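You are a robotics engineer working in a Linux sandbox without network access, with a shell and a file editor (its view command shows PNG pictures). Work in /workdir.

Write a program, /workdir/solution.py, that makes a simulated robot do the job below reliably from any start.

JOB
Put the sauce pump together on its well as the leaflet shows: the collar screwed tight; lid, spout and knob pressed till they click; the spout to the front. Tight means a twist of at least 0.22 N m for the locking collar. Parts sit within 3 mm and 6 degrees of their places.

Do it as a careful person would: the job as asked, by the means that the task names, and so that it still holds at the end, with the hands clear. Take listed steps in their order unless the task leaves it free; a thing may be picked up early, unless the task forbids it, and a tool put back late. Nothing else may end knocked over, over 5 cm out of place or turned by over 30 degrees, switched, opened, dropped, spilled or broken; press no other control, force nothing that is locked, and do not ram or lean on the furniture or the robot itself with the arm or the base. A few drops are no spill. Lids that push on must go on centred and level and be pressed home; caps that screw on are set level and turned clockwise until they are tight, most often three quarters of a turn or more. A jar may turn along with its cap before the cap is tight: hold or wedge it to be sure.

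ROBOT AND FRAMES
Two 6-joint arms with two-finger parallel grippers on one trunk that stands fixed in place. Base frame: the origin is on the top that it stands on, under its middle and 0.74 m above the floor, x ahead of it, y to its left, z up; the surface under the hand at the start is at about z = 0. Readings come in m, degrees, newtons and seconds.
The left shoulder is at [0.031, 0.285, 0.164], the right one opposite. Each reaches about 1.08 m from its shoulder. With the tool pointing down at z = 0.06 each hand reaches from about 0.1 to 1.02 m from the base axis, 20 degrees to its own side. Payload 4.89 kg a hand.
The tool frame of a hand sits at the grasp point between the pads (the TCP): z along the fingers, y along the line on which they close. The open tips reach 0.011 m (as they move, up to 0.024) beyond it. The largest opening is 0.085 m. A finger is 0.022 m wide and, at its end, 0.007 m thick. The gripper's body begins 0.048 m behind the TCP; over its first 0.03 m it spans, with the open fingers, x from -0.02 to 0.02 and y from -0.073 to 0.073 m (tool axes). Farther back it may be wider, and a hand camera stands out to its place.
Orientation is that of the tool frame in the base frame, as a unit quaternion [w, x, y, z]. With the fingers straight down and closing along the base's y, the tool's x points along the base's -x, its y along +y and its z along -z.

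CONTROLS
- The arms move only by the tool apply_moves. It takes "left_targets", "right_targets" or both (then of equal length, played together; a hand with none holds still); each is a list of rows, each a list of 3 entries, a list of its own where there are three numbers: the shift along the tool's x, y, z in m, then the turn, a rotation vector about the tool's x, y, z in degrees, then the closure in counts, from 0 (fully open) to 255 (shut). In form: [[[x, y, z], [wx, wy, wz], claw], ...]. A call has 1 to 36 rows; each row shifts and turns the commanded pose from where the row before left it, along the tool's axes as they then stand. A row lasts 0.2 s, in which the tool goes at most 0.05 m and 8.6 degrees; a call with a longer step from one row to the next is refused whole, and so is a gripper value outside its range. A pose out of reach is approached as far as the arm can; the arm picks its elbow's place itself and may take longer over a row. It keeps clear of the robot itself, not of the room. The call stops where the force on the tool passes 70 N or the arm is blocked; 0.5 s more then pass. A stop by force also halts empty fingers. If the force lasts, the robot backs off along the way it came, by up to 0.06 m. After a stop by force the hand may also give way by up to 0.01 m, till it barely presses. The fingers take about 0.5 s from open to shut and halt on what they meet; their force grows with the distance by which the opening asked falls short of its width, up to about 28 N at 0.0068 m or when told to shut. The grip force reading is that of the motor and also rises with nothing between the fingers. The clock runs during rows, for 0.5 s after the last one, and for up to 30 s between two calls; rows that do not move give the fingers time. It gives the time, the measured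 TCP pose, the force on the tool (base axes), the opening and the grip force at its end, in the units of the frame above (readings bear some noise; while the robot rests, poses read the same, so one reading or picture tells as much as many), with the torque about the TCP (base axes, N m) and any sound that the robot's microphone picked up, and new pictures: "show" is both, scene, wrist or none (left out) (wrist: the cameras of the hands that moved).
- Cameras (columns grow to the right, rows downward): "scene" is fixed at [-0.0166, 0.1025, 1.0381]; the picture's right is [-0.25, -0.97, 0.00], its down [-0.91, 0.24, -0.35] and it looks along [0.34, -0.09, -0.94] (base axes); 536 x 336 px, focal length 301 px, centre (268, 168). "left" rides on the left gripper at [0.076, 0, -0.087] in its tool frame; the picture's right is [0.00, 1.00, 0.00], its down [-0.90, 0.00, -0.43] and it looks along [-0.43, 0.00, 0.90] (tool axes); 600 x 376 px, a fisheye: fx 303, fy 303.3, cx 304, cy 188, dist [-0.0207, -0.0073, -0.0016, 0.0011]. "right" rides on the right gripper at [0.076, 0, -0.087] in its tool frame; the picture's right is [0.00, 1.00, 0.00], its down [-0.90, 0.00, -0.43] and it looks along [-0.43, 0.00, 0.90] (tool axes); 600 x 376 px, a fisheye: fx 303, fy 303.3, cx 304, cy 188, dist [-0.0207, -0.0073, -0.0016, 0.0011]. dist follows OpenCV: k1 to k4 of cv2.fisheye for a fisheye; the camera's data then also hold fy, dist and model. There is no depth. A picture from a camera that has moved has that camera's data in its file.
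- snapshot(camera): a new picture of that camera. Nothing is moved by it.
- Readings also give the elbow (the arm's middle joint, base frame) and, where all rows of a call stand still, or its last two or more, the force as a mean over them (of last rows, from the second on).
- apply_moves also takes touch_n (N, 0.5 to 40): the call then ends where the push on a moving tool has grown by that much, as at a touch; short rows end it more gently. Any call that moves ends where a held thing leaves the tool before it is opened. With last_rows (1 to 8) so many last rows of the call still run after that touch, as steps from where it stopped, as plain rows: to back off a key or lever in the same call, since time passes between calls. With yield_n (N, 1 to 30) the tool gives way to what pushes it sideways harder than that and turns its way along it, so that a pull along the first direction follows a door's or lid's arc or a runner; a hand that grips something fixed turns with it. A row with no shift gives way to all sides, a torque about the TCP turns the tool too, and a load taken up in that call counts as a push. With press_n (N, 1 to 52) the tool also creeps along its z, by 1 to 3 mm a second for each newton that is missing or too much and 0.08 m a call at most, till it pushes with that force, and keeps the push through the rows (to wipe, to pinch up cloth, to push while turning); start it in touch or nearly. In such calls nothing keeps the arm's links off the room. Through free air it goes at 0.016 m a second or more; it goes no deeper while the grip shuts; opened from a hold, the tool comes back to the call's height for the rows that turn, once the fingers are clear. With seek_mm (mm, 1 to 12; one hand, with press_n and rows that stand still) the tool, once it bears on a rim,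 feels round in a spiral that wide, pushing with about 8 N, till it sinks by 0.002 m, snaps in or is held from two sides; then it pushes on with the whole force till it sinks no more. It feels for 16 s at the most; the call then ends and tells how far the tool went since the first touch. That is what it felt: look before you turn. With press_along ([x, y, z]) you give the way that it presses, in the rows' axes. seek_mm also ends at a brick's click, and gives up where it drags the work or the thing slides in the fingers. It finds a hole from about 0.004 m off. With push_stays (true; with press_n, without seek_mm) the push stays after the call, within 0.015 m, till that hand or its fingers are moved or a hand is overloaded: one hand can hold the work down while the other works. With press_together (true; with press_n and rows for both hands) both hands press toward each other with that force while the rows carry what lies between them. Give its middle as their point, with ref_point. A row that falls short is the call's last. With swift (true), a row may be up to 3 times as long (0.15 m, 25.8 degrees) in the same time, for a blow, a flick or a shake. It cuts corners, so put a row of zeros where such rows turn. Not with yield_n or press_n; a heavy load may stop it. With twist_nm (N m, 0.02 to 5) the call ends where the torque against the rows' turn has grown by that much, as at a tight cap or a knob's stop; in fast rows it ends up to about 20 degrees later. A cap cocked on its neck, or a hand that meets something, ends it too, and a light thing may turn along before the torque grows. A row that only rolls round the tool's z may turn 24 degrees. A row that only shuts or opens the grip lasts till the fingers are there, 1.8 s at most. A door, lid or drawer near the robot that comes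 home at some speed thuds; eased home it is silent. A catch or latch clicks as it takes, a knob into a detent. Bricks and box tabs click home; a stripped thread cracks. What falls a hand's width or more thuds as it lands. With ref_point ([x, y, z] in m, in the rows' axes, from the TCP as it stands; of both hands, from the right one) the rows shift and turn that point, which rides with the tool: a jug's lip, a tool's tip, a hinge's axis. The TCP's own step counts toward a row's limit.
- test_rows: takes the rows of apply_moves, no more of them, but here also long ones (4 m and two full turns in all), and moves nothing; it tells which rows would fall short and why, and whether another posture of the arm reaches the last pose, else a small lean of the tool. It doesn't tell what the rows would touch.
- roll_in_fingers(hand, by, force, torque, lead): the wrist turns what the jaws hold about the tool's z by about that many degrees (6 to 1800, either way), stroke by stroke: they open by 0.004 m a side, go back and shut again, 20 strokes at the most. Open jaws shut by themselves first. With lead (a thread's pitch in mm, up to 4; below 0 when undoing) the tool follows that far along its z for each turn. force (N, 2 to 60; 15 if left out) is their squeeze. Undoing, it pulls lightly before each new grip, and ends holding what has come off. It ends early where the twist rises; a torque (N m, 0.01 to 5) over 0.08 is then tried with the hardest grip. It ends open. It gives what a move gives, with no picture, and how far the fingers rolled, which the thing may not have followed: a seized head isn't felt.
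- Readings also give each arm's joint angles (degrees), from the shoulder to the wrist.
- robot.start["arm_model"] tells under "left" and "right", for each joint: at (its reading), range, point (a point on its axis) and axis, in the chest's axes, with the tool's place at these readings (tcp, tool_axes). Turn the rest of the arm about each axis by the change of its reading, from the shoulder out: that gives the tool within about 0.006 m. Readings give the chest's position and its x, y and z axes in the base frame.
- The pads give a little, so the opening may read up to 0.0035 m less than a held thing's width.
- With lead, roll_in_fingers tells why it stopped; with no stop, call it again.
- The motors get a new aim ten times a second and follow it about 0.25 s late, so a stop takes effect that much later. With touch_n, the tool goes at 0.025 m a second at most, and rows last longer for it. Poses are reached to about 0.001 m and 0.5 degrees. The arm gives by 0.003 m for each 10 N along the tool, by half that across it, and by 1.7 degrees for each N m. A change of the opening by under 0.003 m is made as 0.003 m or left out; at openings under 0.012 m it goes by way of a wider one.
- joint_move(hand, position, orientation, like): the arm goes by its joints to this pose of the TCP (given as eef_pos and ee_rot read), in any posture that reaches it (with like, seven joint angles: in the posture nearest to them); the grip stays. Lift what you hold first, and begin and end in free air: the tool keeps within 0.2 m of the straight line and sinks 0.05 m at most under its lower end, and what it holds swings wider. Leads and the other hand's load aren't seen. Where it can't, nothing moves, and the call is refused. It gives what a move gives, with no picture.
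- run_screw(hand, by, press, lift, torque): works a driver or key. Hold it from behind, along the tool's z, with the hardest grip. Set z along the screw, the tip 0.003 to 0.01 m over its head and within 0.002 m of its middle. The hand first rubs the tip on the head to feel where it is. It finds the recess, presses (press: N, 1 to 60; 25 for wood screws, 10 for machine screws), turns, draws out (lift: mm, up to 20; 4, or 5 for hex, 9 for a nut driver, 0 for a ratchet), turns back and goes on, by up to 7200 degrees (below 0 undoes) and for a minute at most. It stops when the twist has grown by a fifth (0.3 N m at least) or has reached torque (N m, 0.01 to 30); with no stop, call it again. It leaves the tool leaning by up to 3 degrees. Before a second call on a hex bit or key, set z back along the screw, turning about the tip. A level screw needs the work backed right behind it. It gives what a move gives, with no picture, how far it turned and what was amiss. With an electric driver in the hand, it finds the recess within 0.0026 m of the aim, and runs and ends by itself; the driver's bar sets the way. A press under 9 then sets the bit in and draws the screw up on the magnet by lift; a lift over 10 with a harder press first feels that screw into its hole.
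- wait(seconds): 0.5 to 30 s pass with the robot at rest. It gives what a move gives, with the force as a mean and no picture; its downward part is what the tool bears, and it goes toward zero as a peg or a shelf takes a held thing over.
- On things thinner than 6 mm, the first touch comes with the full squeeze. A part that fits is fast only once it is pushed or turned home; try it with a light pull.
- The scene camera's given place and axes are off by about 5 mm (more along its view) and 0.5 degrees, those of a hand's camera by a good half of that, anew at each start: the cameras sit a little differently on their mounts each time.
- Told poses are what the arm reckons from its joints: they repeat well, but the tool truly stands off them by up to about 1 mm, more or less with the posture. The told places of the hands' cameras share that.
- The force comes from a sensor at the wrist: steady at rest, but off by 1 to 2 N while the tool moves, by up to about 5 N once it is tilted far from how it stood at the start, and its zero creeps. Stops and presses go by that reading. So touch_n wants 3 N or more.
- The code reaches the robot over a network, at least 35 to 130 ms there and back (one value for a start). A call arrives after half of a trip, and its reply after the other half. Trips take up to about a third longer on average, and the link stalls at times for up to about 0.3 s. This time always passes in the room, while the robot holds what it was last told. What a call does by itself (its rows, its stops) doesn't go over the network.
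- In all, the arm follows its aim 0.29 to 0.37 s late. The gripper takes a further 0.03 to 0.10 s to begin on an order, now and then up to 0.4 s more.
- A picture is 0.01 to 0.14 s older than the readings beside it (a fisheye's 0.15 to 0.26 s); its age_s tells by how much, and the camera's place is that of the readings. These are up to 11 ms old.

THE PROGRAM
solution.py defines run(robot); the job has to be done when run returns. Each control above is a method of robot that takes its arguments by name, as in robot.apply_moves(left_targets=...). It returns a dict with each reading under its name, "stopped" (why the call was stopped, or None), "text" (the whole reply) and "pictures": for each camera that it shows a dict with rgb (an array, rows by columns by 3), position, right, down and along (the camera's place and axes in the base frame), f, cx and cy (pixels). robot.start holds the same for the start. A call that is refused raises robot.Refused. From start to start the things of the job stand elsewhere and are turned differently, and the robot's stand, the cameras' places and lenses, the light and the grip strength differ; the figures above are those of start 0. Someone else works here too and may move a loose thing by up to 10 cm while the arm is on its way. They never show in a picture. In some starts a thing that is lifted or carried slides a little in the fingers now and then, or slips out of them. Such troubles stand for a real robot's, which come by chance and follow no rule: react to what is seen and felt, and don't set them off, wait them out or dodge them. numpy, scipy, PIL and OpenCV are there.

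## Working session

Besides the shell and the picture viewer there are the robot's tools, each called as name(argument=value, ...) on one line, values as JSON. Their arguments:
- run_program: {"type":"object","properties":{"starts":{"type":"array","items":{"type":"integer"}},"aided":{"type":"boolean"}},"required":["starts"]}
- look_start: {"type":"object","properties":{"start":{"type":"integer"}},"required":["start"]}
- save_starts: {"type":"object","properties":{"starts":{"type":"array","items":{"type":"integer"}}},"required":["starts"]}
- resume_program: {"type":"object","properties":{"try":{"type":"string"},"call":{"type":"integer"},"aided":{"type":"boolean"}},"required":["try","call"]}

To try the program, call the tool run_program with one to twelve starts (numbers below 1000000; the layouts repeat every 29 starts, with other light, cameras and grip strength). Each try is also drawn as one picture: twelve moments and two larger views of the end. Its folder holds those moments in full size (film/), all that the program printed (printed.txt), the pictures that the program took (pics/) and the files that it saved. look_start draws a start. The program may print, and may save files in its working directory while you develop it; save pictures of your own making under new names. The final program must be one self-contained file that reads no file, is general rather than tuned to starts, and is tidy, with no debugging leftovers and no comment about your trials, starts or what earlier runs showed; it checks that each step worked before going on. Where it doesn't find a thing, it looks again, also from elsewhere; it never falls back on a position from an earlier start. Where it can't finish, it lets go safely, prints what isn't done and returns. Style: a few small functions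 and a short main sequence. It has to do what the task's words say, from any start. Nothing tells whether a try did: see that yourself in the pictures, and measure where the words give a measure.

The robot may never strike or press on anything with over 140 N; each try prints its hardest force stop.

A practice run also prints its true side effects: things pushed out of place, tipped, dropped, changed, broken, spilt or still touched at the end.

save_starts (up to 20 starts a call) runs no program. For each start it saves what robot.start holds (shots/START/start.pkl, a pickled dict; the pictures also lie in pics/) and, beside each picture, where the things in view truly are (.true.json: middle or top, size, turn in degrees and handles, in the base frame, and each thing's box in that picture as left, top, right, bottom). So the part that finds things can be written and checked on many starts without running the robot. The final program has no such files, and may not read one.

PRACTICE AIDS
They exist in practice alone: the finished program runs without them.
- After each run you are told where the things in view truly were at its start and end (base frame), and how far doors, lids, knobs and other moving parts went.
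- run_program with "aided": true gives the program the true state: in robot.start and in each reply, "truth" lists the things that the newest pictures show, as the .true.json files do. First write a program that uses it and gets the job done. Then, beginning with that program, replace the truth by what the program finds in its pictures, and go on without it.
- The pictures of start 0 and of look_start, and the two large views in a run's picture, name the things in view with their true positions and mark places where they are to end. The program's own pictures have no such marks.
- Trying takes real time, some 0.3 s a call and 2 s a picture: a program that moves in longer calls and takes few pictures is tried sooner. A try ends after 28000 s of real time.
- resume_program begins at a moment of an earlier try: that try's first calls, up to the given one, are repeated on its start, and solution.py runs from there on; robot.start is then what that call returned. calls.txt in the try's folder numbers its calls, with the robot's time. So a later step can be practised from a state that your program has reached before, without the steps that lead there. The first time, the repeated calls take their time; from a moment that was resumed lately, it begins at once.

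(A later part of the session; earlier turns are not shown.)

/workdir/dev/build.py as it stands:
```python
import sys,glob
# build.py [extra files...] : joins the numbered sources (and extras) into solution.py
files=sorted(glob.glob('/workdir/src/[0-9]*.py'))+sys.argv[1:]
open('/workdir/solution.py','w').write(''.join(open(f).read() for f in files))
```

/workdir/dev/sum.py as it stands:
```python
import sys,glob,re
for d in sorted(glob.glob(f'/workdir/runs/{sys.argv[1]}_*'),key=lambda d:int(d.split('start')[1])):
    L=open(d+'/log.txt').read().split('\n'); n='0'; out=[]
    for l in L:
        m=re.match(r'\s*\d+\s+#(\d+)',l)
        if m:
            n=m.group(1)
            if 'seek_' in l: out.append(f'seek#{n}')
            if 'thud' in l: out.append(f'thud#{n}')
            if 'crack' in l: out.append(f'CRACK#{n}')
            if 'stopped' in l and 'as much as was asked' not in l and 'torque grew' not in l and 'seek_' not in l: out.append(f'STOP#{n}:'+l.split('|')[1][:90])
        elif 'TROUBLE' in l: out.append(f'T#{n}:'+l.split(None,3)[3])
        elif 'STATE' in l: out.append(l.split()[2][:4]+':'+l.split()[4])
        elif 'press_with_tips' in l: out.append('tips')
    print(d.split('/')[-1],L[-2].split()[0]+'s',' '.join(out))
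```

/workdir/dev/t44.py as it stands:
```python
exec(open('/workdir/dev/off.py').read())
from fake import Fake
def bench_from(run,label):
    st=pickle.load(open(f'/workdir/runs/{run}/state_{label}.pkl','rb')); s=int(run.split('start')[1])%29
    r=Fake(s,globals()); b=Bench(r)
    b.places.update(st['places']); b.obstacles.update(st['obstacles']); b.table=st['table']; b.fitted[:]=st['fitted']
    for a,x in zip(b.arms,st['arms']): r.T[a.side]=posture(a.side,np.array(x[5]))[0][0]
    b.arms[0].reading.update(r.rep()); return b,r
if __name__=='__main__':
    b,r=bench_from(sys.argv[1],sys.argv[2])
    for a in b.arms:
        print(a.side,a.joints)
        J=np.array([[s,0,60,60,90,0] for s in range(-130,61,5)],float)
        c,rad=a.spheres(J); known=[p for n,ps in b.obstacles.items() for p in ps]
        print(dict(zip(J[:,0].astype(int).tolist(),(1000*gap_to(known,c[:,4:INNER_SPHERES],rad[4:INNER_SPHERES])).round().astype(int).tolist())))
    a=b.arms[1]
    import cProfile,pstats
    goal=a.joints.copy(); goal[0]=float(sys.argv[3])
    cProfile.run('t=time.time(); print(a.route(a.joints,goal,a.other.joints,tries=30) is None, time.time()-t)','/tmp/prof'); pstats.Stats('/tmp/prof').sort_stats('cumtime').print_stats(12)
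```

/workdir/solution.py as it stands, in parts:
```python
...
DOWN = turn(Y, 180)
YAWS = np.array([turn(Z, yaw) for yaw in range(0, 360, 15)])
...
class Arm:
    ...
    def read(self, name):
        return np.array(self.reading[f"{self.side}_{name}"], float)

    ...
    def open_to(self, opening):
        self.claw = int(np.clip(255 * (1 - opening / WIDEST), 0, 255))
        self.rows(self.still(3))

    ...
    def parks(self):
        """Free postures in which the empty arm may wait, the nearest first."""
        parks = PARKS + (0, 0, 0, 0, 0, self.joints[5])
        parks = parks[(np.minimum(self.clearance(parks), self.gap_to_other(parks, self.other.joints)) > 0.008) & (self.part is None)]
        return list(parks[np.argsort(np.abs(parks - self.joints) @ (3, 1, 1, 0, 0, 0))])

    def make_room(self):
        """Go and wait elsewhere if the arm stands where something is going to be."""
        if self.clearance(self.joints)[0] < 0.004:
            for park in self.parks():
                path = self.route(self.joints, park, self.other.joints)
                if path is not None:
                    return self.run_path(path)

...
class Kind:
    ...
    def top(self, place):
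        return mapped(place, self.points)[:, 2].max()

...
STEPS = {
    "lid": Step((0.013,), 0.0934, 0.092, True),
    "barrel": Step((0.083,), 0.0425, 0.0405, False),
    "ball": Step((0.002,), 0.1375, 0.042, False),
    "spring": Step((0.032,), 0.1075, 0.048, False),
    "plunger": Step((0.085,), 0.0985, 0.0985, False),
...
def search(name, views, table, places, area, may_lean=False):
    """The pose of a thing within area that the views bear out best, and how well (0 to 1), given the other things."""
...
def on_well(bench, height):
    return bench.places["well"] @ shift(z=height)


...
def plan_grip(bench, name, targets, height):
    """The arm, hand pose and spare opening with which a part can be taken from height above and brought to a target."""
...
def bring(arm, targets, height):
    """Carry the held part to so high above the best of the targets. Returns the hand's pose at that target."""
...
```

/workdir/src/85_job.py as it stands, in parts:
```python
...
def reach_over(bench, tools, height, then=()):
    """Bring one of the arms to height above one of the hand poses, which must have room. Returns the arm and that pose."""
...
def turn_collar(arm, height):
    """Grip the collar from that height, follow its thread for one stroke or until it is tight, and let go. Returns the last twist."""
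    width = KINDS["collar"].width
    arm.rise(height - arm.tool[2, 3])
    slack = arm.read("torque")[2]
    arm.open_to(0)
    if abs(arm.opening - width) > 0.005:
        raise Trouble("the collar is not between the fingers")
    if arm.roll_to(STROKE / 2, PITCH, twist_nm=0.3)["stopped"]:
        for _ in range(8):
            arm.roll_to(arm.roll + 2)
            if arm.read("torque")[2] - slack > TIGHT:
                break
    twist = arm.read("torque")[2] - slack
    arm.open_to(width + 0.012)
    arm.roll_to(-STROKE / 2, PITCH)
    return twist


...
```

resume_program(try="037_start74", call=220, aided=true)

```text
start 74: the program ran to its end; ended at 546 s after 5 calls; force stops 0; side effects: none; picture: runs/039_start74/film.png
truly, at the start (base frame, m): pump barrel middle [0.006, -0.084, 0.048], turned 180.0 degrees; valve ball middle [0.286, 0.102, 0.008], turned 169.0 degrees; pump spring middle [0.28, -0.065, 0.025], turned 94.0 degrees; pump plunger middle [0.188, 0.134, 0.061], turned -92.0 degrees; portion ring middle [0.062, -0.24, 0.008], turned -93.0 degrees; well lid middle [0.34, -0.415, 0.017], turned 171.0 degrees; locking collar middle [0.118, -0.239, 0.013], turned 93.0 degrees; spout head middle [0.322, -0.602, 0.01], turned -172.0 degrees; pump knob middle [0.139, -0.685, 0.013], turned 37.0 degrees; leaflet middle [0.548, -0.252, 0.133], turned -90.0 degrees; drying board middle [0.185, 0.044, 0.012], turned -92.0 degrees; drying board middle [0.203, -0.46, 0.011], turned -90.0 degrees
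truly, at the end (base frame, m): pump plunger middle [0.258, -0.2, 0.151], turned -119.0 degrees; portion ring middle [0.062, -0.24, 0.008], turned -93.0 degrees; well lid middle [0.258, -0.2, 0.109], turned 180.0 degrees; locking collar middle [0.258, -0.2, 0.135], turned -50.0 degrees; spout head middle [0.322, -0.602, 0.01], turned -172.0 degrees; pump knob middle [0.139, -0.685, 0.013], turned 37.0 degrees; leaflet middle [0.548, -0.252, 0.133], turned -90.0 degrees; drying board middle [0.185, 0.044, 0.012], turned -92.0 degrees; drying board middle [0.203, -0.46, 0.011], turned -90.0 degrees
0.0545 54.2 [ 0.5  0.3 -0.2] [-0.04  0.07  0.01] 
0 52.8 [-1.7  2.9  0.6] [-0.09  0.09  0.04] 
0.0635 64.0 [0.3 0.4 0.2] [-0.05  0.05  0.04] 
0 52.8 [ 0.4  0.7 -0.1] [-0.05  0.05  0.04] 
0.0635 64.0 [ 0.4  0.2 -0.2] [-0.02  0.06  0.04]
```

```bash
cd /workdir; python3 - <<'E'
s=open('src/85_job.py').read()
s=s.replace('''    slack = arm.read("torque")[2]
    arm.open_to(0)
''','''    arm.open_to(width + 0.003)
    slack = arm.read("torque")[2]
    arm.open_to(0)
''')
open('src/85_job.py','w').write(s)
E
python3 dev/build.py dev/rec.py; python3 -c "import ast;ast.parse(open('solution.py').read())"
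cd dev; cat > t51.py <<'E'
exec(open('/workdir/dev/t44.py').read().split("if __name__")[0])
b,r=bench_from('037_start74','knob')
t=time.time(); print([len(a.parks()) for a in b.arms], time.time()-t)
for a in b.arms: a.make_room()
t=time.time(); arm,tool=reach_over(b,on_well(b,0.26)@YAWS@DOWN,0.04); print(arm.side,time.time()-t)
b,r=bench_from('037_start74','ring')
t=time.time(); print(plan_grip(b,'spout',on_well(b,STEPS['spout'].brought)@YAWS,0.055),time.time()-t)
E
python3 t51.py
```

```text
Traceback (most recent call last):
  File "/workdir/dev/t51.py", line 3, in <module>
    t=time.time(); print([len(a.parks()) for a in b.arms], time.time()-t)
                              ~~~~~~~^^
  File "/workdir/src/30_rig.py", line 152, in parks
    parks = PARKS + (0, 0, 0, 0, 0, self.joints[5])
            ^^^^^
NameError: name 'PARKS' is not defined
```

```bash
cd /workdir; head -14 src/30_rig.py; tail -22 src/30_rig.py; tail -5 src/20_arm.py
```

```text
class Arm:
    """One arm: its readings, what it holds, and moves that keep clear of the room and of the other arm."""

    def __init__(self, robot, side, reading, obstacles):
        self.robot, self.side, self.reading, self.obstacles = robot, side, reading, obstacles
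        self.other, self.claw, self.clicked, self.popped = None, 0, False, False
        self.part, self.held = None, None
        self.mount, self.offset = np.eye(4), np.eye(4)

    def read(self, name):
        return np.array(self.reading[f"{self.side}_{name}"], float)

        """The paths of the other arm (None if it may stay) and of this one to goal, with room for the poses in then."""
        wanted = joints_for(self.side, [goal, *then])
        if np.isnan(wanted[0, 0]):
            return None
        wanted, here = wanted[~np.isnan(wanted[:, 0])], self.other.joints
        stands = (there for there in [here, *self.other.parks()] if self.gap_to_other(wanted, there).min() > 0.008)
        for attempt, there in enumerate(itertools.islice(stands, 7)):
            aside = None if there is here else self.other.route(here, there, self.joints, tries=10)
            path = self.route(self.joints, wanted[0], there, tries=10 + 10 * attempt) if there is here or aside is not None else None
            if path is not None:
                return aside, path
        return None

    def travel(self, goal, then=()):
        """Go to goal, the other arm making room first if need be. False if there is no free way."""
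        way = self.way_to(goal, then)
        if way is None:
            return False
        if way[0] is not None:
            self.other.run_path(way[0])
        self.run_path(way[1], goal)
        return True
    return (np.sqrt(np.maximum(square, 0)) - radii[:, None] - other_radii).min((-1, -2))


MAST = [block(shift(z=0.05), 0.055, 0.055, 0.06, 0.055), block(shift(-0.035, 0, 0.12), 0.1, 0.028, 0.025),
        block(shift(-0.078, 0, 0.46) @ turn(Y, -13), 0.035, 0.035, 0.37, 0.035), block(shift(-0.12, 0, 0.89), 0.09, 0.1, 0.1)]
```

```bash
cd /workdir; cat >> src/20_arm.py <<'E'
PARKS = np.array([[swing, lift, elbow, lift + elbow, 90, 0] for swing in range(-90, 61, 15)
                  for lift, elbow in ((-15, 100), (-25, 70), (-45, 115), (15, 65))])
E
tail -c 50 src/30_rig.py | od -c | tail -3; cat dev/build.py; cd dev; python3 t51.py; cd ..; python3 dev/build.py dev/rec.py; python3 -m pyflakes solution.py 2>&1 | head
```

```text
0000040                           r   e   t   u   r   n       T   r   u
0000060   e  \n
0000062
import sys,glob
# build.py [extra files...] : joins the numbered sources (and extras) into solution.py
files=sorted(glob.glob('/workdir/src/[0-9]*.py'))+sys.argv[1:]
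open('/workdir/solution.py','w').write(''.join(open(f).read() for f in files))
[16, 27] 0.08216524124145508
right 0.12421345710754395
(<__main__.Arm object at 0x7fe89c14e8b0>, array([[-0.1335,  0.9856,  0.1033,  0.3662],
       [ 0.991 ,  0.1328,  0.0142, -0.6114],
       [ 0.0002,  0.1043, -0.9945,  0.0304],
       [ 0.    ,  0.    ,  0.    ,  1.    ]]), 0.016) 0.401430606842041
python3.13: No module named pyflakes
```

```bash
cd /workdir; cat > dev/lint.py <<'E'
import ast,builtins,sys,re,symtable
src=open('/workdir/solution.py').read(); top=symtable.symtable(src,'s','exec')
defined={s.get_name() for s in top.get_symbols() if s.is_assigned() or s.is_imported() or s.is_namespace()}
used=set()
def walk(t):
    for s in t.get_symbols():
        if s.is_referenced() and (s.is_global() or t is top): used.add(s.get_name())
        elif t is not top and s.is_local() and not s.is_referenced() and s.get_name() not in('_','.0','self') and t.get_type()!='class' and not any(s.get_name() in [x.get_name() for x in c.get_symbols()] for c in t.get_children()): print('unused local',t.get_name(),s.get_name())
    for c in t.get_children(): walk(c)
walk(top)
print('undefined',used-defined-set(dir(builtins))); print('unused',defined-used-{'run'})
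for n in ast.walk(ast.parse(src)):
    if isinstance(n,ast.ClassDef):
        for f in n.body:
            if isinstance(f,ast.FunctionDef) and not f.name.startswith('__') and not re.search(r'\.'+f.name+r'\b',src): print('unused method',f.name)
print(len(src.split('\n')),'lines; longest',max(map(len,src.split('\n'))))
E
python3 dev/build.py; python3 dev/lint.py; python3 dev/build.py dev/rec.py
```

```text
unused local clearance ignore
unused local __init__ blend
unused local cast eye
unused local cast shrink
unused local fit shape
unused local fit screens
unused local fit unit_step
unused local genexpr step
unused local silhouette_match rng
unused local silhouette_match total
unused local proposals cell
unused local proposals around
unused local proposals least
unused local nearest_views kind
unused local nearest_views place
unused local search table
unused local __init__ reading
unused local sight rays
unused local look_round need
unused local look_at around
unused local survey robot
unused local room_for arm
unused local room_for ignore
unused local room_for spheres
unused local wriggle pivot
unused local reach_over tools
undefined {'place', 'self'}
unused set()
1634 lines; longest 141
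```

run_program(starts=[82,83,84,85,86,87,60,103], aided=true)

```text
start 82: the program ran to its end; ended at 960 s after 409 calls; force stops 0; side effects: none; picture: runs/040_start82/film.png
truly, at the start (base frame, m): pump barrel middle [0.171, 0.25, 0.018], turned 96.0 degrees; valve ball middle [0.156, 0.155, 0.008], turned 99.0 degrees; pump spring middle [0.373, 0.299, 0.025], turned -150.0 degrees; pump plunger middle [0.27, 0.462, 0.061], turned -95.0 degrees; portion ring middle [0.399, 0.027, 0.008], turned -114.0 degrees; well lid middle [0.409, -0.152, 0.017], turned 11.0 degrees; locking collar middle [0.149, 0.002, 0.017], turned -168.0 degrees; spout head middle [0.198, -0.247, 0.028], turned -1.0 degrees; pump knob middle [0.037, -0.116, 0.013], turned -143.0 degrees; leaflet middle [0.551, 0.183, 0.133], turned -90.0 degrees; drying board middle [0.262, 0.372, 0.012], turned -95.0 degrees
truly, at the end (base frame, m): pump plunger middle [0.258, 0.15, 0.151], turned 88.0 degrees; portion ring middle [0.258, 0.15, 0.147], turned -98.0 degrees; well lid middle [0.258, 0.15, 0.109], turned 90.0 degrees; locking collar middle [0.258, 0.15, 0.127], turned -165.0 degrees; spout head middle [0.215, 0.15, 0.209], turned -91.0 degrees; pump knob middle [0.257, 0.15, 0.235], turned 52.0 degrees; leaflet middle [0.551, 0.183, 0.133], turned -90.0 degrees; drying board middle [0.262, 0.372, 0.012], turned -95.0 degrees; drying board middle [0.201, -0.113, 0.011], turned -91.0 degrees
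The pump is put together.

start 83: the program ran to its end; ended at 1102 s after 462 calls; force stops 0; side effects: none; picture: runs/040_start83/film.png
truly, at the start (base frame, m): pump barrel middle [0.342, 0.242, 0.048], turned 162.0 degrees; valve ball middle [0.357, 0.048, 0.008], turned -51.0 degrees; pump spring middle [0.381, 0.42, 0.011], turned -10.0 degrees; pump plunger middle [0.336, 0.524, 0.061], turned -100.0 degrees; portion ring middle [0.319, 0.149, 0.016], turned -46.0 degrees; well lid middle [0.425, -0.145, 0.017], turned -121.0 degrees; locking collar middle [0.213, 0.064, 0.013], turned 111.0 degrees; spout head middle [0.108, 0.053, 0.01], turned 64.0 degrees; pump knob middle [0.05, -0.185, 0.013], turned 117.0 degrees; leaflet middle [0.555, 0.227, 0.133], turned -91.0 degrees; drying board middle [0.32, 0.436, 0.012], turned -100.0 degrees
truly, at the end (base frame, m): pump plunger middle [0.308, 0.15, 0.151], turned -85.0 degrees; portion ring middle [0.308, 0.15, 0.147], turned -14.0 degrees; well lid middle [0.308, 0.15, 0.109], turned -90.0 degrees; locking collar middle [0.308, 0.15, 0.127], turned 97.0 degrees; spout head middle [0.266, 0.151, 0.209], turned -91.0 degrees; pump knob middle [0.308, 0.15, 0.235], turned 130.0 degrees; leaflet middle [0.553, 0.221, 0.133], turned -91.0 degrees; drying board middle [0.32, 0.436, 0.012], turned -100.0 degrees; drying board middle [0.253, -0.11, 0.011], turned -90.0 degrees
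T#161 the spring is not in the left hand
The pump is put together.

start 84: the program ran to its end; ended at 979 s after 419 calls; force stops 0; side effects: none; picture: runs/040_start84/film.png
truly, at the start (base frame, m): pump barrel middle [0.186, 0.229, 0.048], turned 24.0 degrees; valve ball middle [0.169, 0.167, 0.008], turned -87.0 degrees; pump spring middle [0.471, 0.321, 0.012], turned -36.0 degrees; pump plunger middle [0.37, 0.42, 0.061], turned -70.0 degrees; portion ring middle [0.336, -0.278, 0.008], turned -155.0 degrees; well lid middle [0.392, 0.008, 0.017], turned -170.0 degrees; locking collar middle [0.359, -0.143, 0.013], turned -180.0 degrees; spout head middle [0.174, -0.229, 0.01], turned 60.0 degrees; pump knob middle [0.227, 0.053, 0.013], turned 52.0 degrees; leaflet middle [0.6, 0.177, 0.133], turned -87.0 degrees; drying board middle [0.4, 0.336, 0.012], turned -70.0 degrees
truly, at the end (base frame, m): pump plunger middle [0.308, 0.149, 0.151], turned -69.0 degrees; portion ring middle [0.308, 0.15, 0.147], turned -110.0 degrees; well lid middle [0.308, 0.15, 0.109], turned 180.0 degrees; locking collar middle [0.308, 0.15, 0.127], turned -150.0 degrees; spout head middle [0.265, 0.15, 0.209], turned -91.0 degrees; pump knob middle [0.308, 0.15, 0.235], turned 50.0 degrees; leaflet middle [0.6, 0.177, 0.133], turned -87.0 degrees; drying board middle [0.4, 0.336, 0.012], turned -70.0 degrees; drying board middle [0.253, -0.11, 0.011], turned -90.0 degrees
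The pump is put together.

start 85: the program ran to its end; ended at 1007 s after 413 calls; force stops 0; side effects: none; picture: runs/040_start85/film.png
truly, at the start (base frame, m): pump barrel middle [0.188, 0.352, 0.048], turned -49.0 degrees; valve ball middle [0.194, 0.218, 0.008], turned 69.0 degrees; pump spring middle [0.154, 0.198, 0.025], turned 80.0 degrees; pump plunger middle [0.297, 0.528, 0.061], turned -88.0 degrees; portion ring middle [0.405, 0.236, 0.008], turned 10.0 degrees; well lid middle [0.409, -0.167, 0.017], turned -125.0 degrees; locking collar middle [0.268, 0.02, 0.019], turned -105.0 degrees; spout head middle [0.122, -0.145, 0.01], turned -112.0 degrees; pump knob middle [0.156, -0.269, 0.013], turned 110.0 degrees; drying board middle [0.301, 0.439, 0.012], turned -88.0 degrees; leaflet middle [0.578, 0.216, 0.133], turned -79.0 degrees; drying board middle [0.253, -0.11, 0.011], turned -90.0 degrees
truly, at the end (base frame, m): pump plunger middle [0.309, 0.15, 0.151], turned -141.0 degrees; portion ring middle [0.308, 0.15, 0.147], turned 11.0 degrees; well lid middle [0.308, 0.15, 0.109], turned -90.0 degrees; locking collar middle [0.308, 0.15, 0.127], turned -114.0 degrees; spout head middle [0.266, 0.15, 0.209], turned -90.0 degrees; pump knob middle [0.308, 0.15, 0.235], turned 123.0 degrees; leaflet middle [0.578, 0.216, 0.133], turned -79.0 degrees; drying board middle [0.253, -0.11, 0.011], turned -90.0 degrees; drying board middle [0.301, 0.439, 0.012], turned -88.0 degrees
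The pump is put together.

start 86: the program ran to its end; ended at 969 s after 412 calls; force stops 0; side effects: none; picture: runs/040_start86/film.png
truly, at the start (base frame, m): pump barrel middle [0.1, -0.034, 0.048], turned 67.0 degrees; valve ball middle [0.294, 0.344, 0.008], turned -41.0 degrees; pump spring middle [0.249, 0.362, 0.025], turned -150.0 degrees; pump plunger middle [0.326, 0.269, 0.061], turned -103.0 degrees; portion ring middle [0.128, -0.114, 0.008], turned -96.0 degrees; well lid middle [0.387, -0.239, 0.017], turned -83.0 degrees; locking collar middle [0.528, -0.34, 0.013], turned 143.0 degrees; spout head middle [0.322, -0.505, 0.01], turned -172.0 degrees; pump knob middle [0.184, -0.062, 0.013], turned -160.0 degrees; leaflet middle [0.602, -0.049, 0.133], turned -95.0 degrees; drying board middle [0.306, 0.181, 0.012], turned -103.0 degrees
truly, at the end (base frame, m): pump plunger middle [0.308, -0.049, 0.151], turned -57.0 degrees; portion ring middle [0.308, -0.049, 0.147], turned -109.0 degrees; well lid middle [0.308, -0.05, 0.109], turned 0.0 degrees; locking collar middle [0.308, -0.05, 0.127], turned 175.0 degrees; spout head middle [0.265, -0.049, 0.209], turned -90.0 degrees; pump knob middle [0.308, -0.049, 0.235], turned -175.0 degrees; leaflet middle [0.602, -0.049, 0.133], turned -95.0 degrees; drying board middle [0.306, 0.181, 0.012], turned -103.0 degrees; drying board middle [0.253, -0.31, 0.011], turned -90.0 degrees
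The pump is put together.

start 87: the program ran to its end; ended at 987 s after 415 calls; force stops 0; side effects: none; picture: runs/040_start87/film.png
truly, at the start (base frame, m): pump barrel middle [0.37, 0.299, 0.048], turned 31.0 degrees; valve ball middle [0.269, -0.114, 0.008], turned 93.0 degrees; pump spring middle [0.366, 0.1, 0.025], turned -179.0 degrees; pump plunger middle [0.136, 0.312, 0.061], turned -58.0 degrees; portion ring middle [0.133, -0.072, 0.008], turned -16.0 degrees; well lid middle [0.394, -0.158, 0.017], turned 53.0 degrees; locking collar middle [0.164, 0.016, 0.013], turned -168.0 degrees; spout head middle [0.329, -0.295, 0.01], turned 76.0 degrees; pump knob middle [0.371, -0.424, 0.013], turned 164.0 degrees; leaflet middle [0.604, -0.02, 0.133], turned -88.0 degrees; drying board middle [0.184, 0.236, 0.012], turned -58.0 degrees
truly, at the end (base frame, m): pump plunger middle [0.309, 0.0, 0.151], turned 7.0 degrees; portion ring middle [0.308, 0.0, 0.147], turned -30.0 degrees; well lid middle [0.308, 0.0, 0.109], turned 90.0 degrees; locking collar middle [0.308, 0.0, 0.127], turned 169.0 degrees; spout head middle [0.266, -0.001, 0.209], turned -89.0 degrees; pump knob middle [0.308, 0.0, 0.235], turned -134.0 degrees; leaflet middle [0.604, -0.02, 0.133], turned -88.0 degrees; drying board middle [0.184, 0.236, 0.012], turned -58.0 degrees; drying board middle [0.253, -0.26, 0.011], turned -90.0 degrees
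The pump is put together.

start 60: the program ran to its end; ended at 1120 s after 435 calls; force stops 0; side effects: none; picture: runs/040_start60/film.png
truly, at the start (base frame, m): pump barrel middle [0.346, 0.234, 0.048], turned -63.0 degrees; pump spring middle [0.145, 0.043, 0.025], turned -172.0 degrees; pump plunger middle [0.251, 0.311, 0.061], turned -119.0 degrees; portion ring middle [0.401, -0.083, 0.008], turned 84.0 degrees; well lid middle [0.404, -0.212, 0.017], turned -93.0 degrees; locking collar middle [0.423, -0.358, 0.013], turned -21.0 degrees; spout head middle [0.078, -0.203, 0.01], turned -106.0 degrees; pump knob middle [0.259, -0.111, 0.013], turned -177.0 degrees; leaflet middle [0.6, 0.065, 0.133], turned -89.0 degrees
truly, at the end (base frame, m): pump barrel middle [0.308, 0.001, 0.088], turned -87.0 degrees; pump spring middle [0.412, -0.303, 0.012], turned 125.0 degrees; pump plunger middle [0.308, 0.001, 0.111], turned -160.0 degrees; portion ring middle [0.401, -0.083, 0.008], turned 84.0 degrees; well lid middle [0.308, 0.0, 0.109], turned -90.0 degrees; locking collar middle [0.423, -0.358, 0.013], turned -21.0 degrees; spout head middle [0.078, -0.203, 0.01], turned -106.0 degrees; pump knob middle [0.256, -0.113, 0.013], turned -177.0 degrees; drying board middle [0.253, -0.26, 0.011], turned -90.0 degrees; drying board middle [0.207, 0.232, 0.012], turned -119.0 degrees
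T#72 neither hand can take the ball
T#84 neither hand can take the ball
T#264 the plunger is not on the pump
T#305 the plunger was not found
T#345 the plunger was not found
T#391 the plunger was not found
T#435 the plunger was not found
Not done: the plunger was not found. Still to fit: plunger, collar, ring, spout, knob.

start 103: the program ran to its end; ended at 988 s after 418 calls; force stops 0; side effects: none; picture: runs/040_start103/film.png
truly, at the start (base frame, m): pump barrel middle [0.006, -0.084, 0.048], turned 180.0 degrees; valve ball middle [0.286, 0.102, 0.008], turned 169.0 degrees; pump spring middle [0.28, -0.065, 0.025], turned 94.0 degrees; pump plunger middle [0.188, 0.134, 0.061], turned -92.0 degrees; portion ring middle [0.062, -0.24, 0.008], turned -93.0 degrees; well lid middle [0.34, -0.415, 0.017], turned 171.0 degrees; locking collar middle [0.118, -0.239, 0.013], turned 93.0 degrees; spout head middle [0.322, -0.602, 0.01], turned -172.0 degrees; pump knob middle [0.139, -0.685, 0.013], turned 37.0 degrees; leaflet middle [0.548, -0.252, 0.133], turned -90.0 degrees; drying board middle [0.203, -0.46, 0.011], turned -90.0 degrees
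truly, at the end (base frame, m): pump plunger middle [0.258, -0.2, 0.151], turned 115.0 degrees; portion ring middle [0.259, -0.2, 0.147], turned -77.0 degrees; well lid middle [0.258, -0.2, 0.109], turned 180.0 degrees; locking collar middle [0.258, -0.2, 0.127], turned 98.0 degrees; spout head middle [0.216, -0.2, 0.21], turned -90.0 degrees; pump knob middle [0.258, -0.2, 0.235], turned 8.0 degrees; leaflet middle [0.548, -0.252, 0.133], turned -90.0 degrees; drying board middle [0.185, 0.044, 0.012], turned -92.0 degrees; drying board middle [0.203, -0.46, 0.011], turned -90.0 degrees
The pump is put together.
```

```bash
cd /workdir; ls; python3 dev/sum.py 040 2>&1 | head -60; grep -v "  view\|  #" runs/040_start60/log.txt | cut -c1-200 | head -120
```

```text
dev
pics
runs
shots
solution.py
src
start0
tmp
040_start60 1965s surv:35 T#72:neither hand can take the ball T#84:neither hand can take the ball lid:137 barr:164 thud#184 ball:188 seek#218 seek#234 spri:238 T#263:the plunger is not on the pump T#304:the plunger was not found T#344:the plunger was not found T#390:the plunger was not found T#434:the plunger was not found
040_start82 1775s surv:34 lid:66 barr:94 ball:120 spri:143 plun:168 coll:211 scre:267 ring:306 spou:356 knob:389
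040_start83 2027s surv:38 lid:92 barr:119 thud#139 ball:143 T#161:the spring is not in the left hand spri:190 plun:217 coll:258 scre:314 ring:356 spou:409 knob:443
040_start84 1818s surv:39 lid:71 barr:98 thud#119 ball:123 spri:144 plun:170 seek#205 coll:213 scre:272 ring:313 spou:365 knob:400
040_start85 1854s surv:33 lid:65 barr:93 ball:117 spri:141 plun:169 coll:211 scre:267 ring:310 spou:359 knob:393
040_start86 1833s surv:39 lid:71 barr:99 thud#119 ball:123 spri:149 plun:175 coll:216 scre:271 ring:312 spou:359 knob:393
040_start87 1822s surv:36 lid:70 barr:97 ball:121 spri:143 plun:170 coll:210 scre:267 ring:309 spou:359 knob:395
040_start103 1840s surv:40 lid:72 barr:100 thud#120 ball:124 spri:145 plun:173 coll:215 scre:272 ring:313 spou:365 knob:398
   49 found 6 {'leaflet': 0.52, 'well': 0.55, 'board': 0.79, 'other board': 0.58, 'lid': 0.66, 'knob': 0.75, 'ring': 0.65, 'collar': 0.17, 'barrel': 0.48, 'spout': 0.52, 'plunger': 0.36, 'spring': 0.5
  222 found 18 {'leaflet': 0.63, 'well': 0.77, 'board': 0.82, 'other board': 0.77, 'lid': 0.73, 'knob': 0.82, 'ring': 0.77, 'collar': 0.66, 'barrel': 0.63, 'spout': 0.6, 'plunger': 0.53, 'spring': 0.6
  222 STATE survey call 35 MB 406
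  222 [(array([0.0012, 0.0013, 0.0046]), array([-0.0001,  0.0001, -0.0005])), (array([0.0009, 0.0024, 0.0058]), array([ 0.0001, -0.0001, -0.0009]))] [308.3   0.3   0. ] t0.0 y-0
  222 > move_aside aside_ball
  222 > locate see_ball
  258 search ball 2 0.29 [339.2  39.4  16.3] t0.0 y-1 TRUE [335.  39.  16.] t0 y29.0 foot 0.008
  269 search ball 3 0.28 [339.3  39.8  16.3] t0.0 y-1 TRUE [335.  39.  16.] t0 y29.0 foot 0.008
  288 search ball 2 0.32 [338.4  41.1  16.2] t0.0 y-0 TRUE [335.  39.  16.] t0 y29.0 foot 0.008
  310 search ball 7 0.34 [334.8  35.8  15.6] t0.0 y-0 TRUE [335.  39.  16.] t0 y29.0 foot 0.008
  327 search ball 2 0.33 [334.9  35.5  16. ] t0.0 y-0 TRUE [335.  39.  16.] t0 y29.0 foot 0.008
  350 search ball 11 0.33 [334.9  35.6  16. ] t0.0 y-1 TRUE [335.  39.  16.] t0 y29.0 foot 0.008
  368 search ball 2 0.33 [335.4  35.9  16. ] t0.0 y-0 TRUE [335.  39.  16.] t0 y29.0 foot 0.008
  370 plan ball None
  370 > drag_inward drag_ball
  426 TROUBLE move_aside neither hand can take the ball
  426 > move_aside aside_ball
  426 > locate see_ball
  442 search ball 2 0.58 [328.3  30.2  16.2] t0.0 y-0 TRUE [328.  30.  16.] t96 y-50.0 foot 0.005
  444 plan ball None
  444 > drag_inward drag_ball
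  485 TROUBLE move_aside neither hand can take the ball
  485 > move_aside aside_ball
  485 > locate see_ball
  506 search ball 2 0.55 [320.4  20.2  16.2] t0.0 y-0 TRUE [320.  20.  16.] t163 y-104.0 foot 0.005
  508 plan ball ('left', 'hand tilt', 14, 'held', '[-0.3  0.5 28.6] t166.1 y46', 0.008)
  515 still_there True TRUE [320.  20.  16.] t163 y-104.0 foot 0.005
  542 > measure_held held_ball
  554 best_fit 2 [440.9 439.5  39.2] t0.1 y60 -> [440.8 439.4  40. ] t0.1 y60 0.36 ['TRUE [441. 439.  49.] t163 y-43.0 foot 0.038']
  571 lower True -0.4
  578 > fit_part lid
  578 > locate see_lid
  594 search lid 2 0.73 [ 404.4 -211.9   16.1] t0.1 y-3 TRUE [ 404. -212.   17.] t0 y-93.0 foot 0.0
  595 plan lid ('right', 'hand tilt', 0, 'held', '[ 0.  -0.  35.1] t180.0 y-0', 0.016)
  601 still_there True TRUE [ 404. -212.   17.] t0 y-93.0 foot 0.0
  621 > measure_held held_lid
  633 best_fit 2 [308.1   0.5 111.7] t0.0 y0 -> [307.9   0.6 111.4] t0.7 y0 0.55 ['TRUE [308.   0. 128.] t0 y-89.0 foot 0.111']
  633 best_fit 2 [308.1   0.5 111.7] t0.0 y0 -> [307.9   0.6 111.5] t0.8 y0 0.55 ['TRUE [308.   0. 128.] t0 y-89.0 foot 0.111']
  650 lower True -0.1
  673 > inspect on_lid
  687 best_fit 2 [308.1   0.3  92. ] t0.4 y-0 -> [308.2   0.1  91. ] t0.1 y-0 0.55 ['TRUE [308.   0. 109.] t0 y-90.0 foot 0.092']
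  687 STATE lid call 137 MB 423
  687 > fit_part barrel
  687 > locate see_barrel
  701 search barrel 2 0.55 [346.  234.   47.8] t0.1 y-1 TRUE [346. 234.  48.] t0 y-63.0 foot 0.0
  701 plan barrel ('left', 'hand tilt', 0, 'held', '[ -0.   -0.  105.5] t180.0 y180', 0.016)
  706 still_there True TRUE [346. 234.  48.] t0 y-63.0 foot 0.0
  732 > measure_held held_barrel
  743 best_fit 2 [309.5   0.8 140.3] t0.2 y-30 -> [308.5   1.  140.7] t0.7 y-30 0.52 ['TRUE [309.   1. 188.] t1 y-91.0 foot 0.14']
  744 best_fit 2 [309.5   0.8 140.3] t0.2 y-30 -> [308.6   1.  140.7] t0.7 y-30 0.52 ['TRUE [309.   1. 188.] t1 y-91.0 foot 0.14']
  768 lower True -0.4
  774 > inspect on_barrel
  785 best_fit 2 [308.7   0.1  40.5] t0.3 y-30 -> [307.8  -0.1  39.3] t0.5 y-30 0.41 ['TRUE [308.   0.  88.] t0 y-90.0 foot 0.04']
  785 STATE barrel call 164 MB 423
  785 > fit_part ball
  785 > locate see_ball
  802 search ball 2 0.63 [440.2 440.7   7.5] t0.0 y-0 TRUE [440. 440.   8.] t163 y-43.0 foot -0.003
  802 plan ball ('left', 'hand tilt', 0, 'held', '[-5.   0.  26.5] t180.0 y-60', 0.016)
  807 still_there True TRUE [440. 440.   8.] t163 y-43.0 foot -0.003
  832 > measure_held held_ball
  841 best_fit 2 [309.5   0.2 150.7] t0.3 y-75 -> [310.9   2.3 149.1] t0.2 y-75 0.42 ['TRUE [309.   0. 160.] t162 y-117.0 foot 0.149']
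  849 lower True -0.7
  855 > check_ball peek_ball
  862 STATE ball call 188 MB 423
  862 > fit_part spring
  862 > locate see_spring
  878 search spring 2 0.63 [144.5  43.1  25.6] t0.0 y-1 TRUE [145.  43.  25.] t0 y-172.0 foot 0.0
  878 plan spring ('left', 'hand tilt', 0, 'held', '[ 0.   0.  56.3] t180.0 y165', 0.016)
  883 still_there True TRUE [145.  43.  25.] t0 y-172.0 foot 0.0
  900 > measure_held held_spring
  906 best_fit 2 [307.9  -0.  149.9] t0.3 y15 -> [304.1   0.7 139.9] t1.4 y15 0.49 ['TRUE [309.   0. 175.] t0 y-156.0 foot 0.15']
  906 best_fit 2 [307.9  -0.  149.9] t0.3 y15 -> [320.2   1.  150.3] t21.5 y16 0.51 ['TRUE [309.   0. 175.] t0 y-156.0 foot 0.15']
  909 > measure_held held_spring
  916 best_fit 2 [308.7  -0.1 148.8] t0.3 y15 -> [309.    0.2 148.3] t0.2 y15 0.32 ['TRUE [313.  -1. 184.] t2 y-156.0 foot 0.159']
  916 best_fit 2 [308.7  -0.1 148.8] t0.3 y15 -> [328.2  -0.1 152.6] t23.1 y16 0.5 ['TRUE [313.  -1. 184.] t2 y-156.0 foot 0.159']
  926 > measure_held held_spring
  936 best_fit 2 [307.8   1.  149.6] t0.2 y30 -> [308.3   0.8 150.3] t0.2 y30 0.3 ['TRUE [306.   0. 185.] t22 y-139.0 foot 0.156']
  936 best_fit 2 [307.8   1.  149.6] t0.2 y30 -> [328.2   5.6 155.3] t24.7 y31 0.35 ['TRUE [306.   0. 185.] t22 y-139.0 foot 0.156']
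 1007 lower False 8.0
 1014 > measure_held held_spring
 1025 best_fit 2 [308.5   0.4 149.2] t0.2 y30 -> [311.1   1.4 149.3] t0.2 y30 0.31 ['TRUE [307.  -1. 185.] t20 y-133.0 foot 0.157']
 1025 best_fit 2 [308.5   0.4 149.2] t0.2 y30 -> [328.2   6.8 155.4] t24.9 y32 0.38 ['TRUE [307.  -1. 185.] t20 y-133.0 foot 0.157']
 1039 > measure_held held_spring
 1050 best_fit 2 [308.7   0.1 150.1] t0.4 y45 -> [309.4   0.8 151.3] t0.5 y45 0.3 ['TRUE [302.  -4. 187.] t45 y-112.0 foot 0.158']
 1050 best_fit 2 [308.7   0.1 150.1] t0.4 y45 -> [307.2  -1.2 150.8] t3.1 y44 0.3 ['TRUE [302.  -4. 187.] t45 y-112.0 foot 0.158']
 1078 lower True 1.3
 1086 STATE spring call 238 MB 423
 1086 > fit_part plunger
 1086 > locate see_plunger
 1100 search plunger 2 0.65 [251.3 311.2  59.8] t0.1 y-0 TRUE [251. 311.  61.] t0 y-119.0 foot 0.008
 1100 plan plunger ('left', 'hand tilt', 0, 'held', '[  0.    0.  109.5] t180.0 y-15', 0.016)
 1105 still_there True TRUE [251. 311.  61.] t0 y-119.0 foot 0.008
 1129 > measure_held held_plunger
 1140 best_fit 2 [307.   -0.2 150.5] t0.3 y-45 -> [307.1   0.1 150.9] t0.4 y-45 0.41 ['TRUE [307.   0. 204.] t0 y-164.0 foot 0.151']
 1140 best_fit 2 [307.   -0.2 150.5] t0.3 y-45 -> [307.2   0.2 150.9] t0.5 y-45 0.41 ['TRUE [307.   0. 204.] t0 y-164.0 foot 0.151']
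 1153 lower True -0.9
 1161 > inspect on_plunger
 1179 best_fit 2 [307.5   0.2  98.5] t0.2 y-45 -> [308.    1.9  90.6] t0.8 y-45 0.18 ['TRUE [308.   1. 111.] t0 y-160.0 foot 0.058']
 1179 TROUBLE fit_part the plunger is not on the pump
 1179 > fit_part plunger
 1179 > locate see_plunger
 1189 search plunger 1 0.04 [357.5  -6.2  17.8] t93.3 y85 TRUE [308.   1. 111.] t0 y-160.0 foot 0.058
 1209 search plunger 3 0.25 [ 422.7 -302.2   52.4] t0.0 y-1 TRUE [308.   1. 111.] t0 y-160.0 foot 0.058
 1226 search plunger 2 0.22 [ 420.5 -294.5   52.3] t0.0 y-0 TRUE [308.   1. 111.] t0 y-160.0 foot 0.058
 1256 search plunger 8 0.22 [ 419.9 -297.5   52.9] t0.0 y-0 TRUE [308.   1. 111.] t0 y-160.0 foot 0.058
 1293 search plunger 12 0.22 [ 419.9 -297.5   52.9] t0.0 y-0 TRUE [308.   1. 111.] t0 y-160.0 foot 0.058
 1335 search plunger 12 0.21 [ 423.3 -292.6   53. ] t5.4 y-1 TRUE [308.   1. 111.] t0 y-160.0 foot 0.058
 1383 search plunger 12 0.23 [ 420.1 -298.    52.6] t0.0 y-1 TRUE [308.   1. 111.] t0 y-160.0 foot 0.058
 1383 TROUBLE locate the plunger was not found
 1383 > fit_part plunger
 1383 > locate see_plunger
 1391 search plunger 1 0.0 None TRUE [308.   1. 111.] t0 y-160.0 foot 0.058
 1407 search plunger 3 0.22 [ 410.7 -302.2   52.3] t0.0 y-0 TRUE [308.   1. 111.] t0 y-160.0 foot 0.058
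 1440 search plunger 6 0.21 [ 430.4 -293.3   53.6] t4.8 y-1 TRUE [308.   1. 111.] t0 y-160.0 foot 0.058
 1474 search plunger 10 0.2 [ 430.3 -293.4   52.3] t0.0 y-0 TRUE [308.   1. 111.] t0 y-160.0 foot 0.058
 1545 search plunger 12 0.23 [ 428.4 -296.6   52.8] t0.0 y-1 TRUE [308.   1. 111.] t0 y-160.0 foot 0.058
 1586 search plunger 12 0.27 [ 400.9 -311.6   53.2] t6.6 y-1 TRUE [308.   1. 111.] t0 y-160.0 foot 0.058
 1586 TROUBLE locate the plunger was not found
 1586 > fit_part plunger
 1586 > locate see_plunger
```

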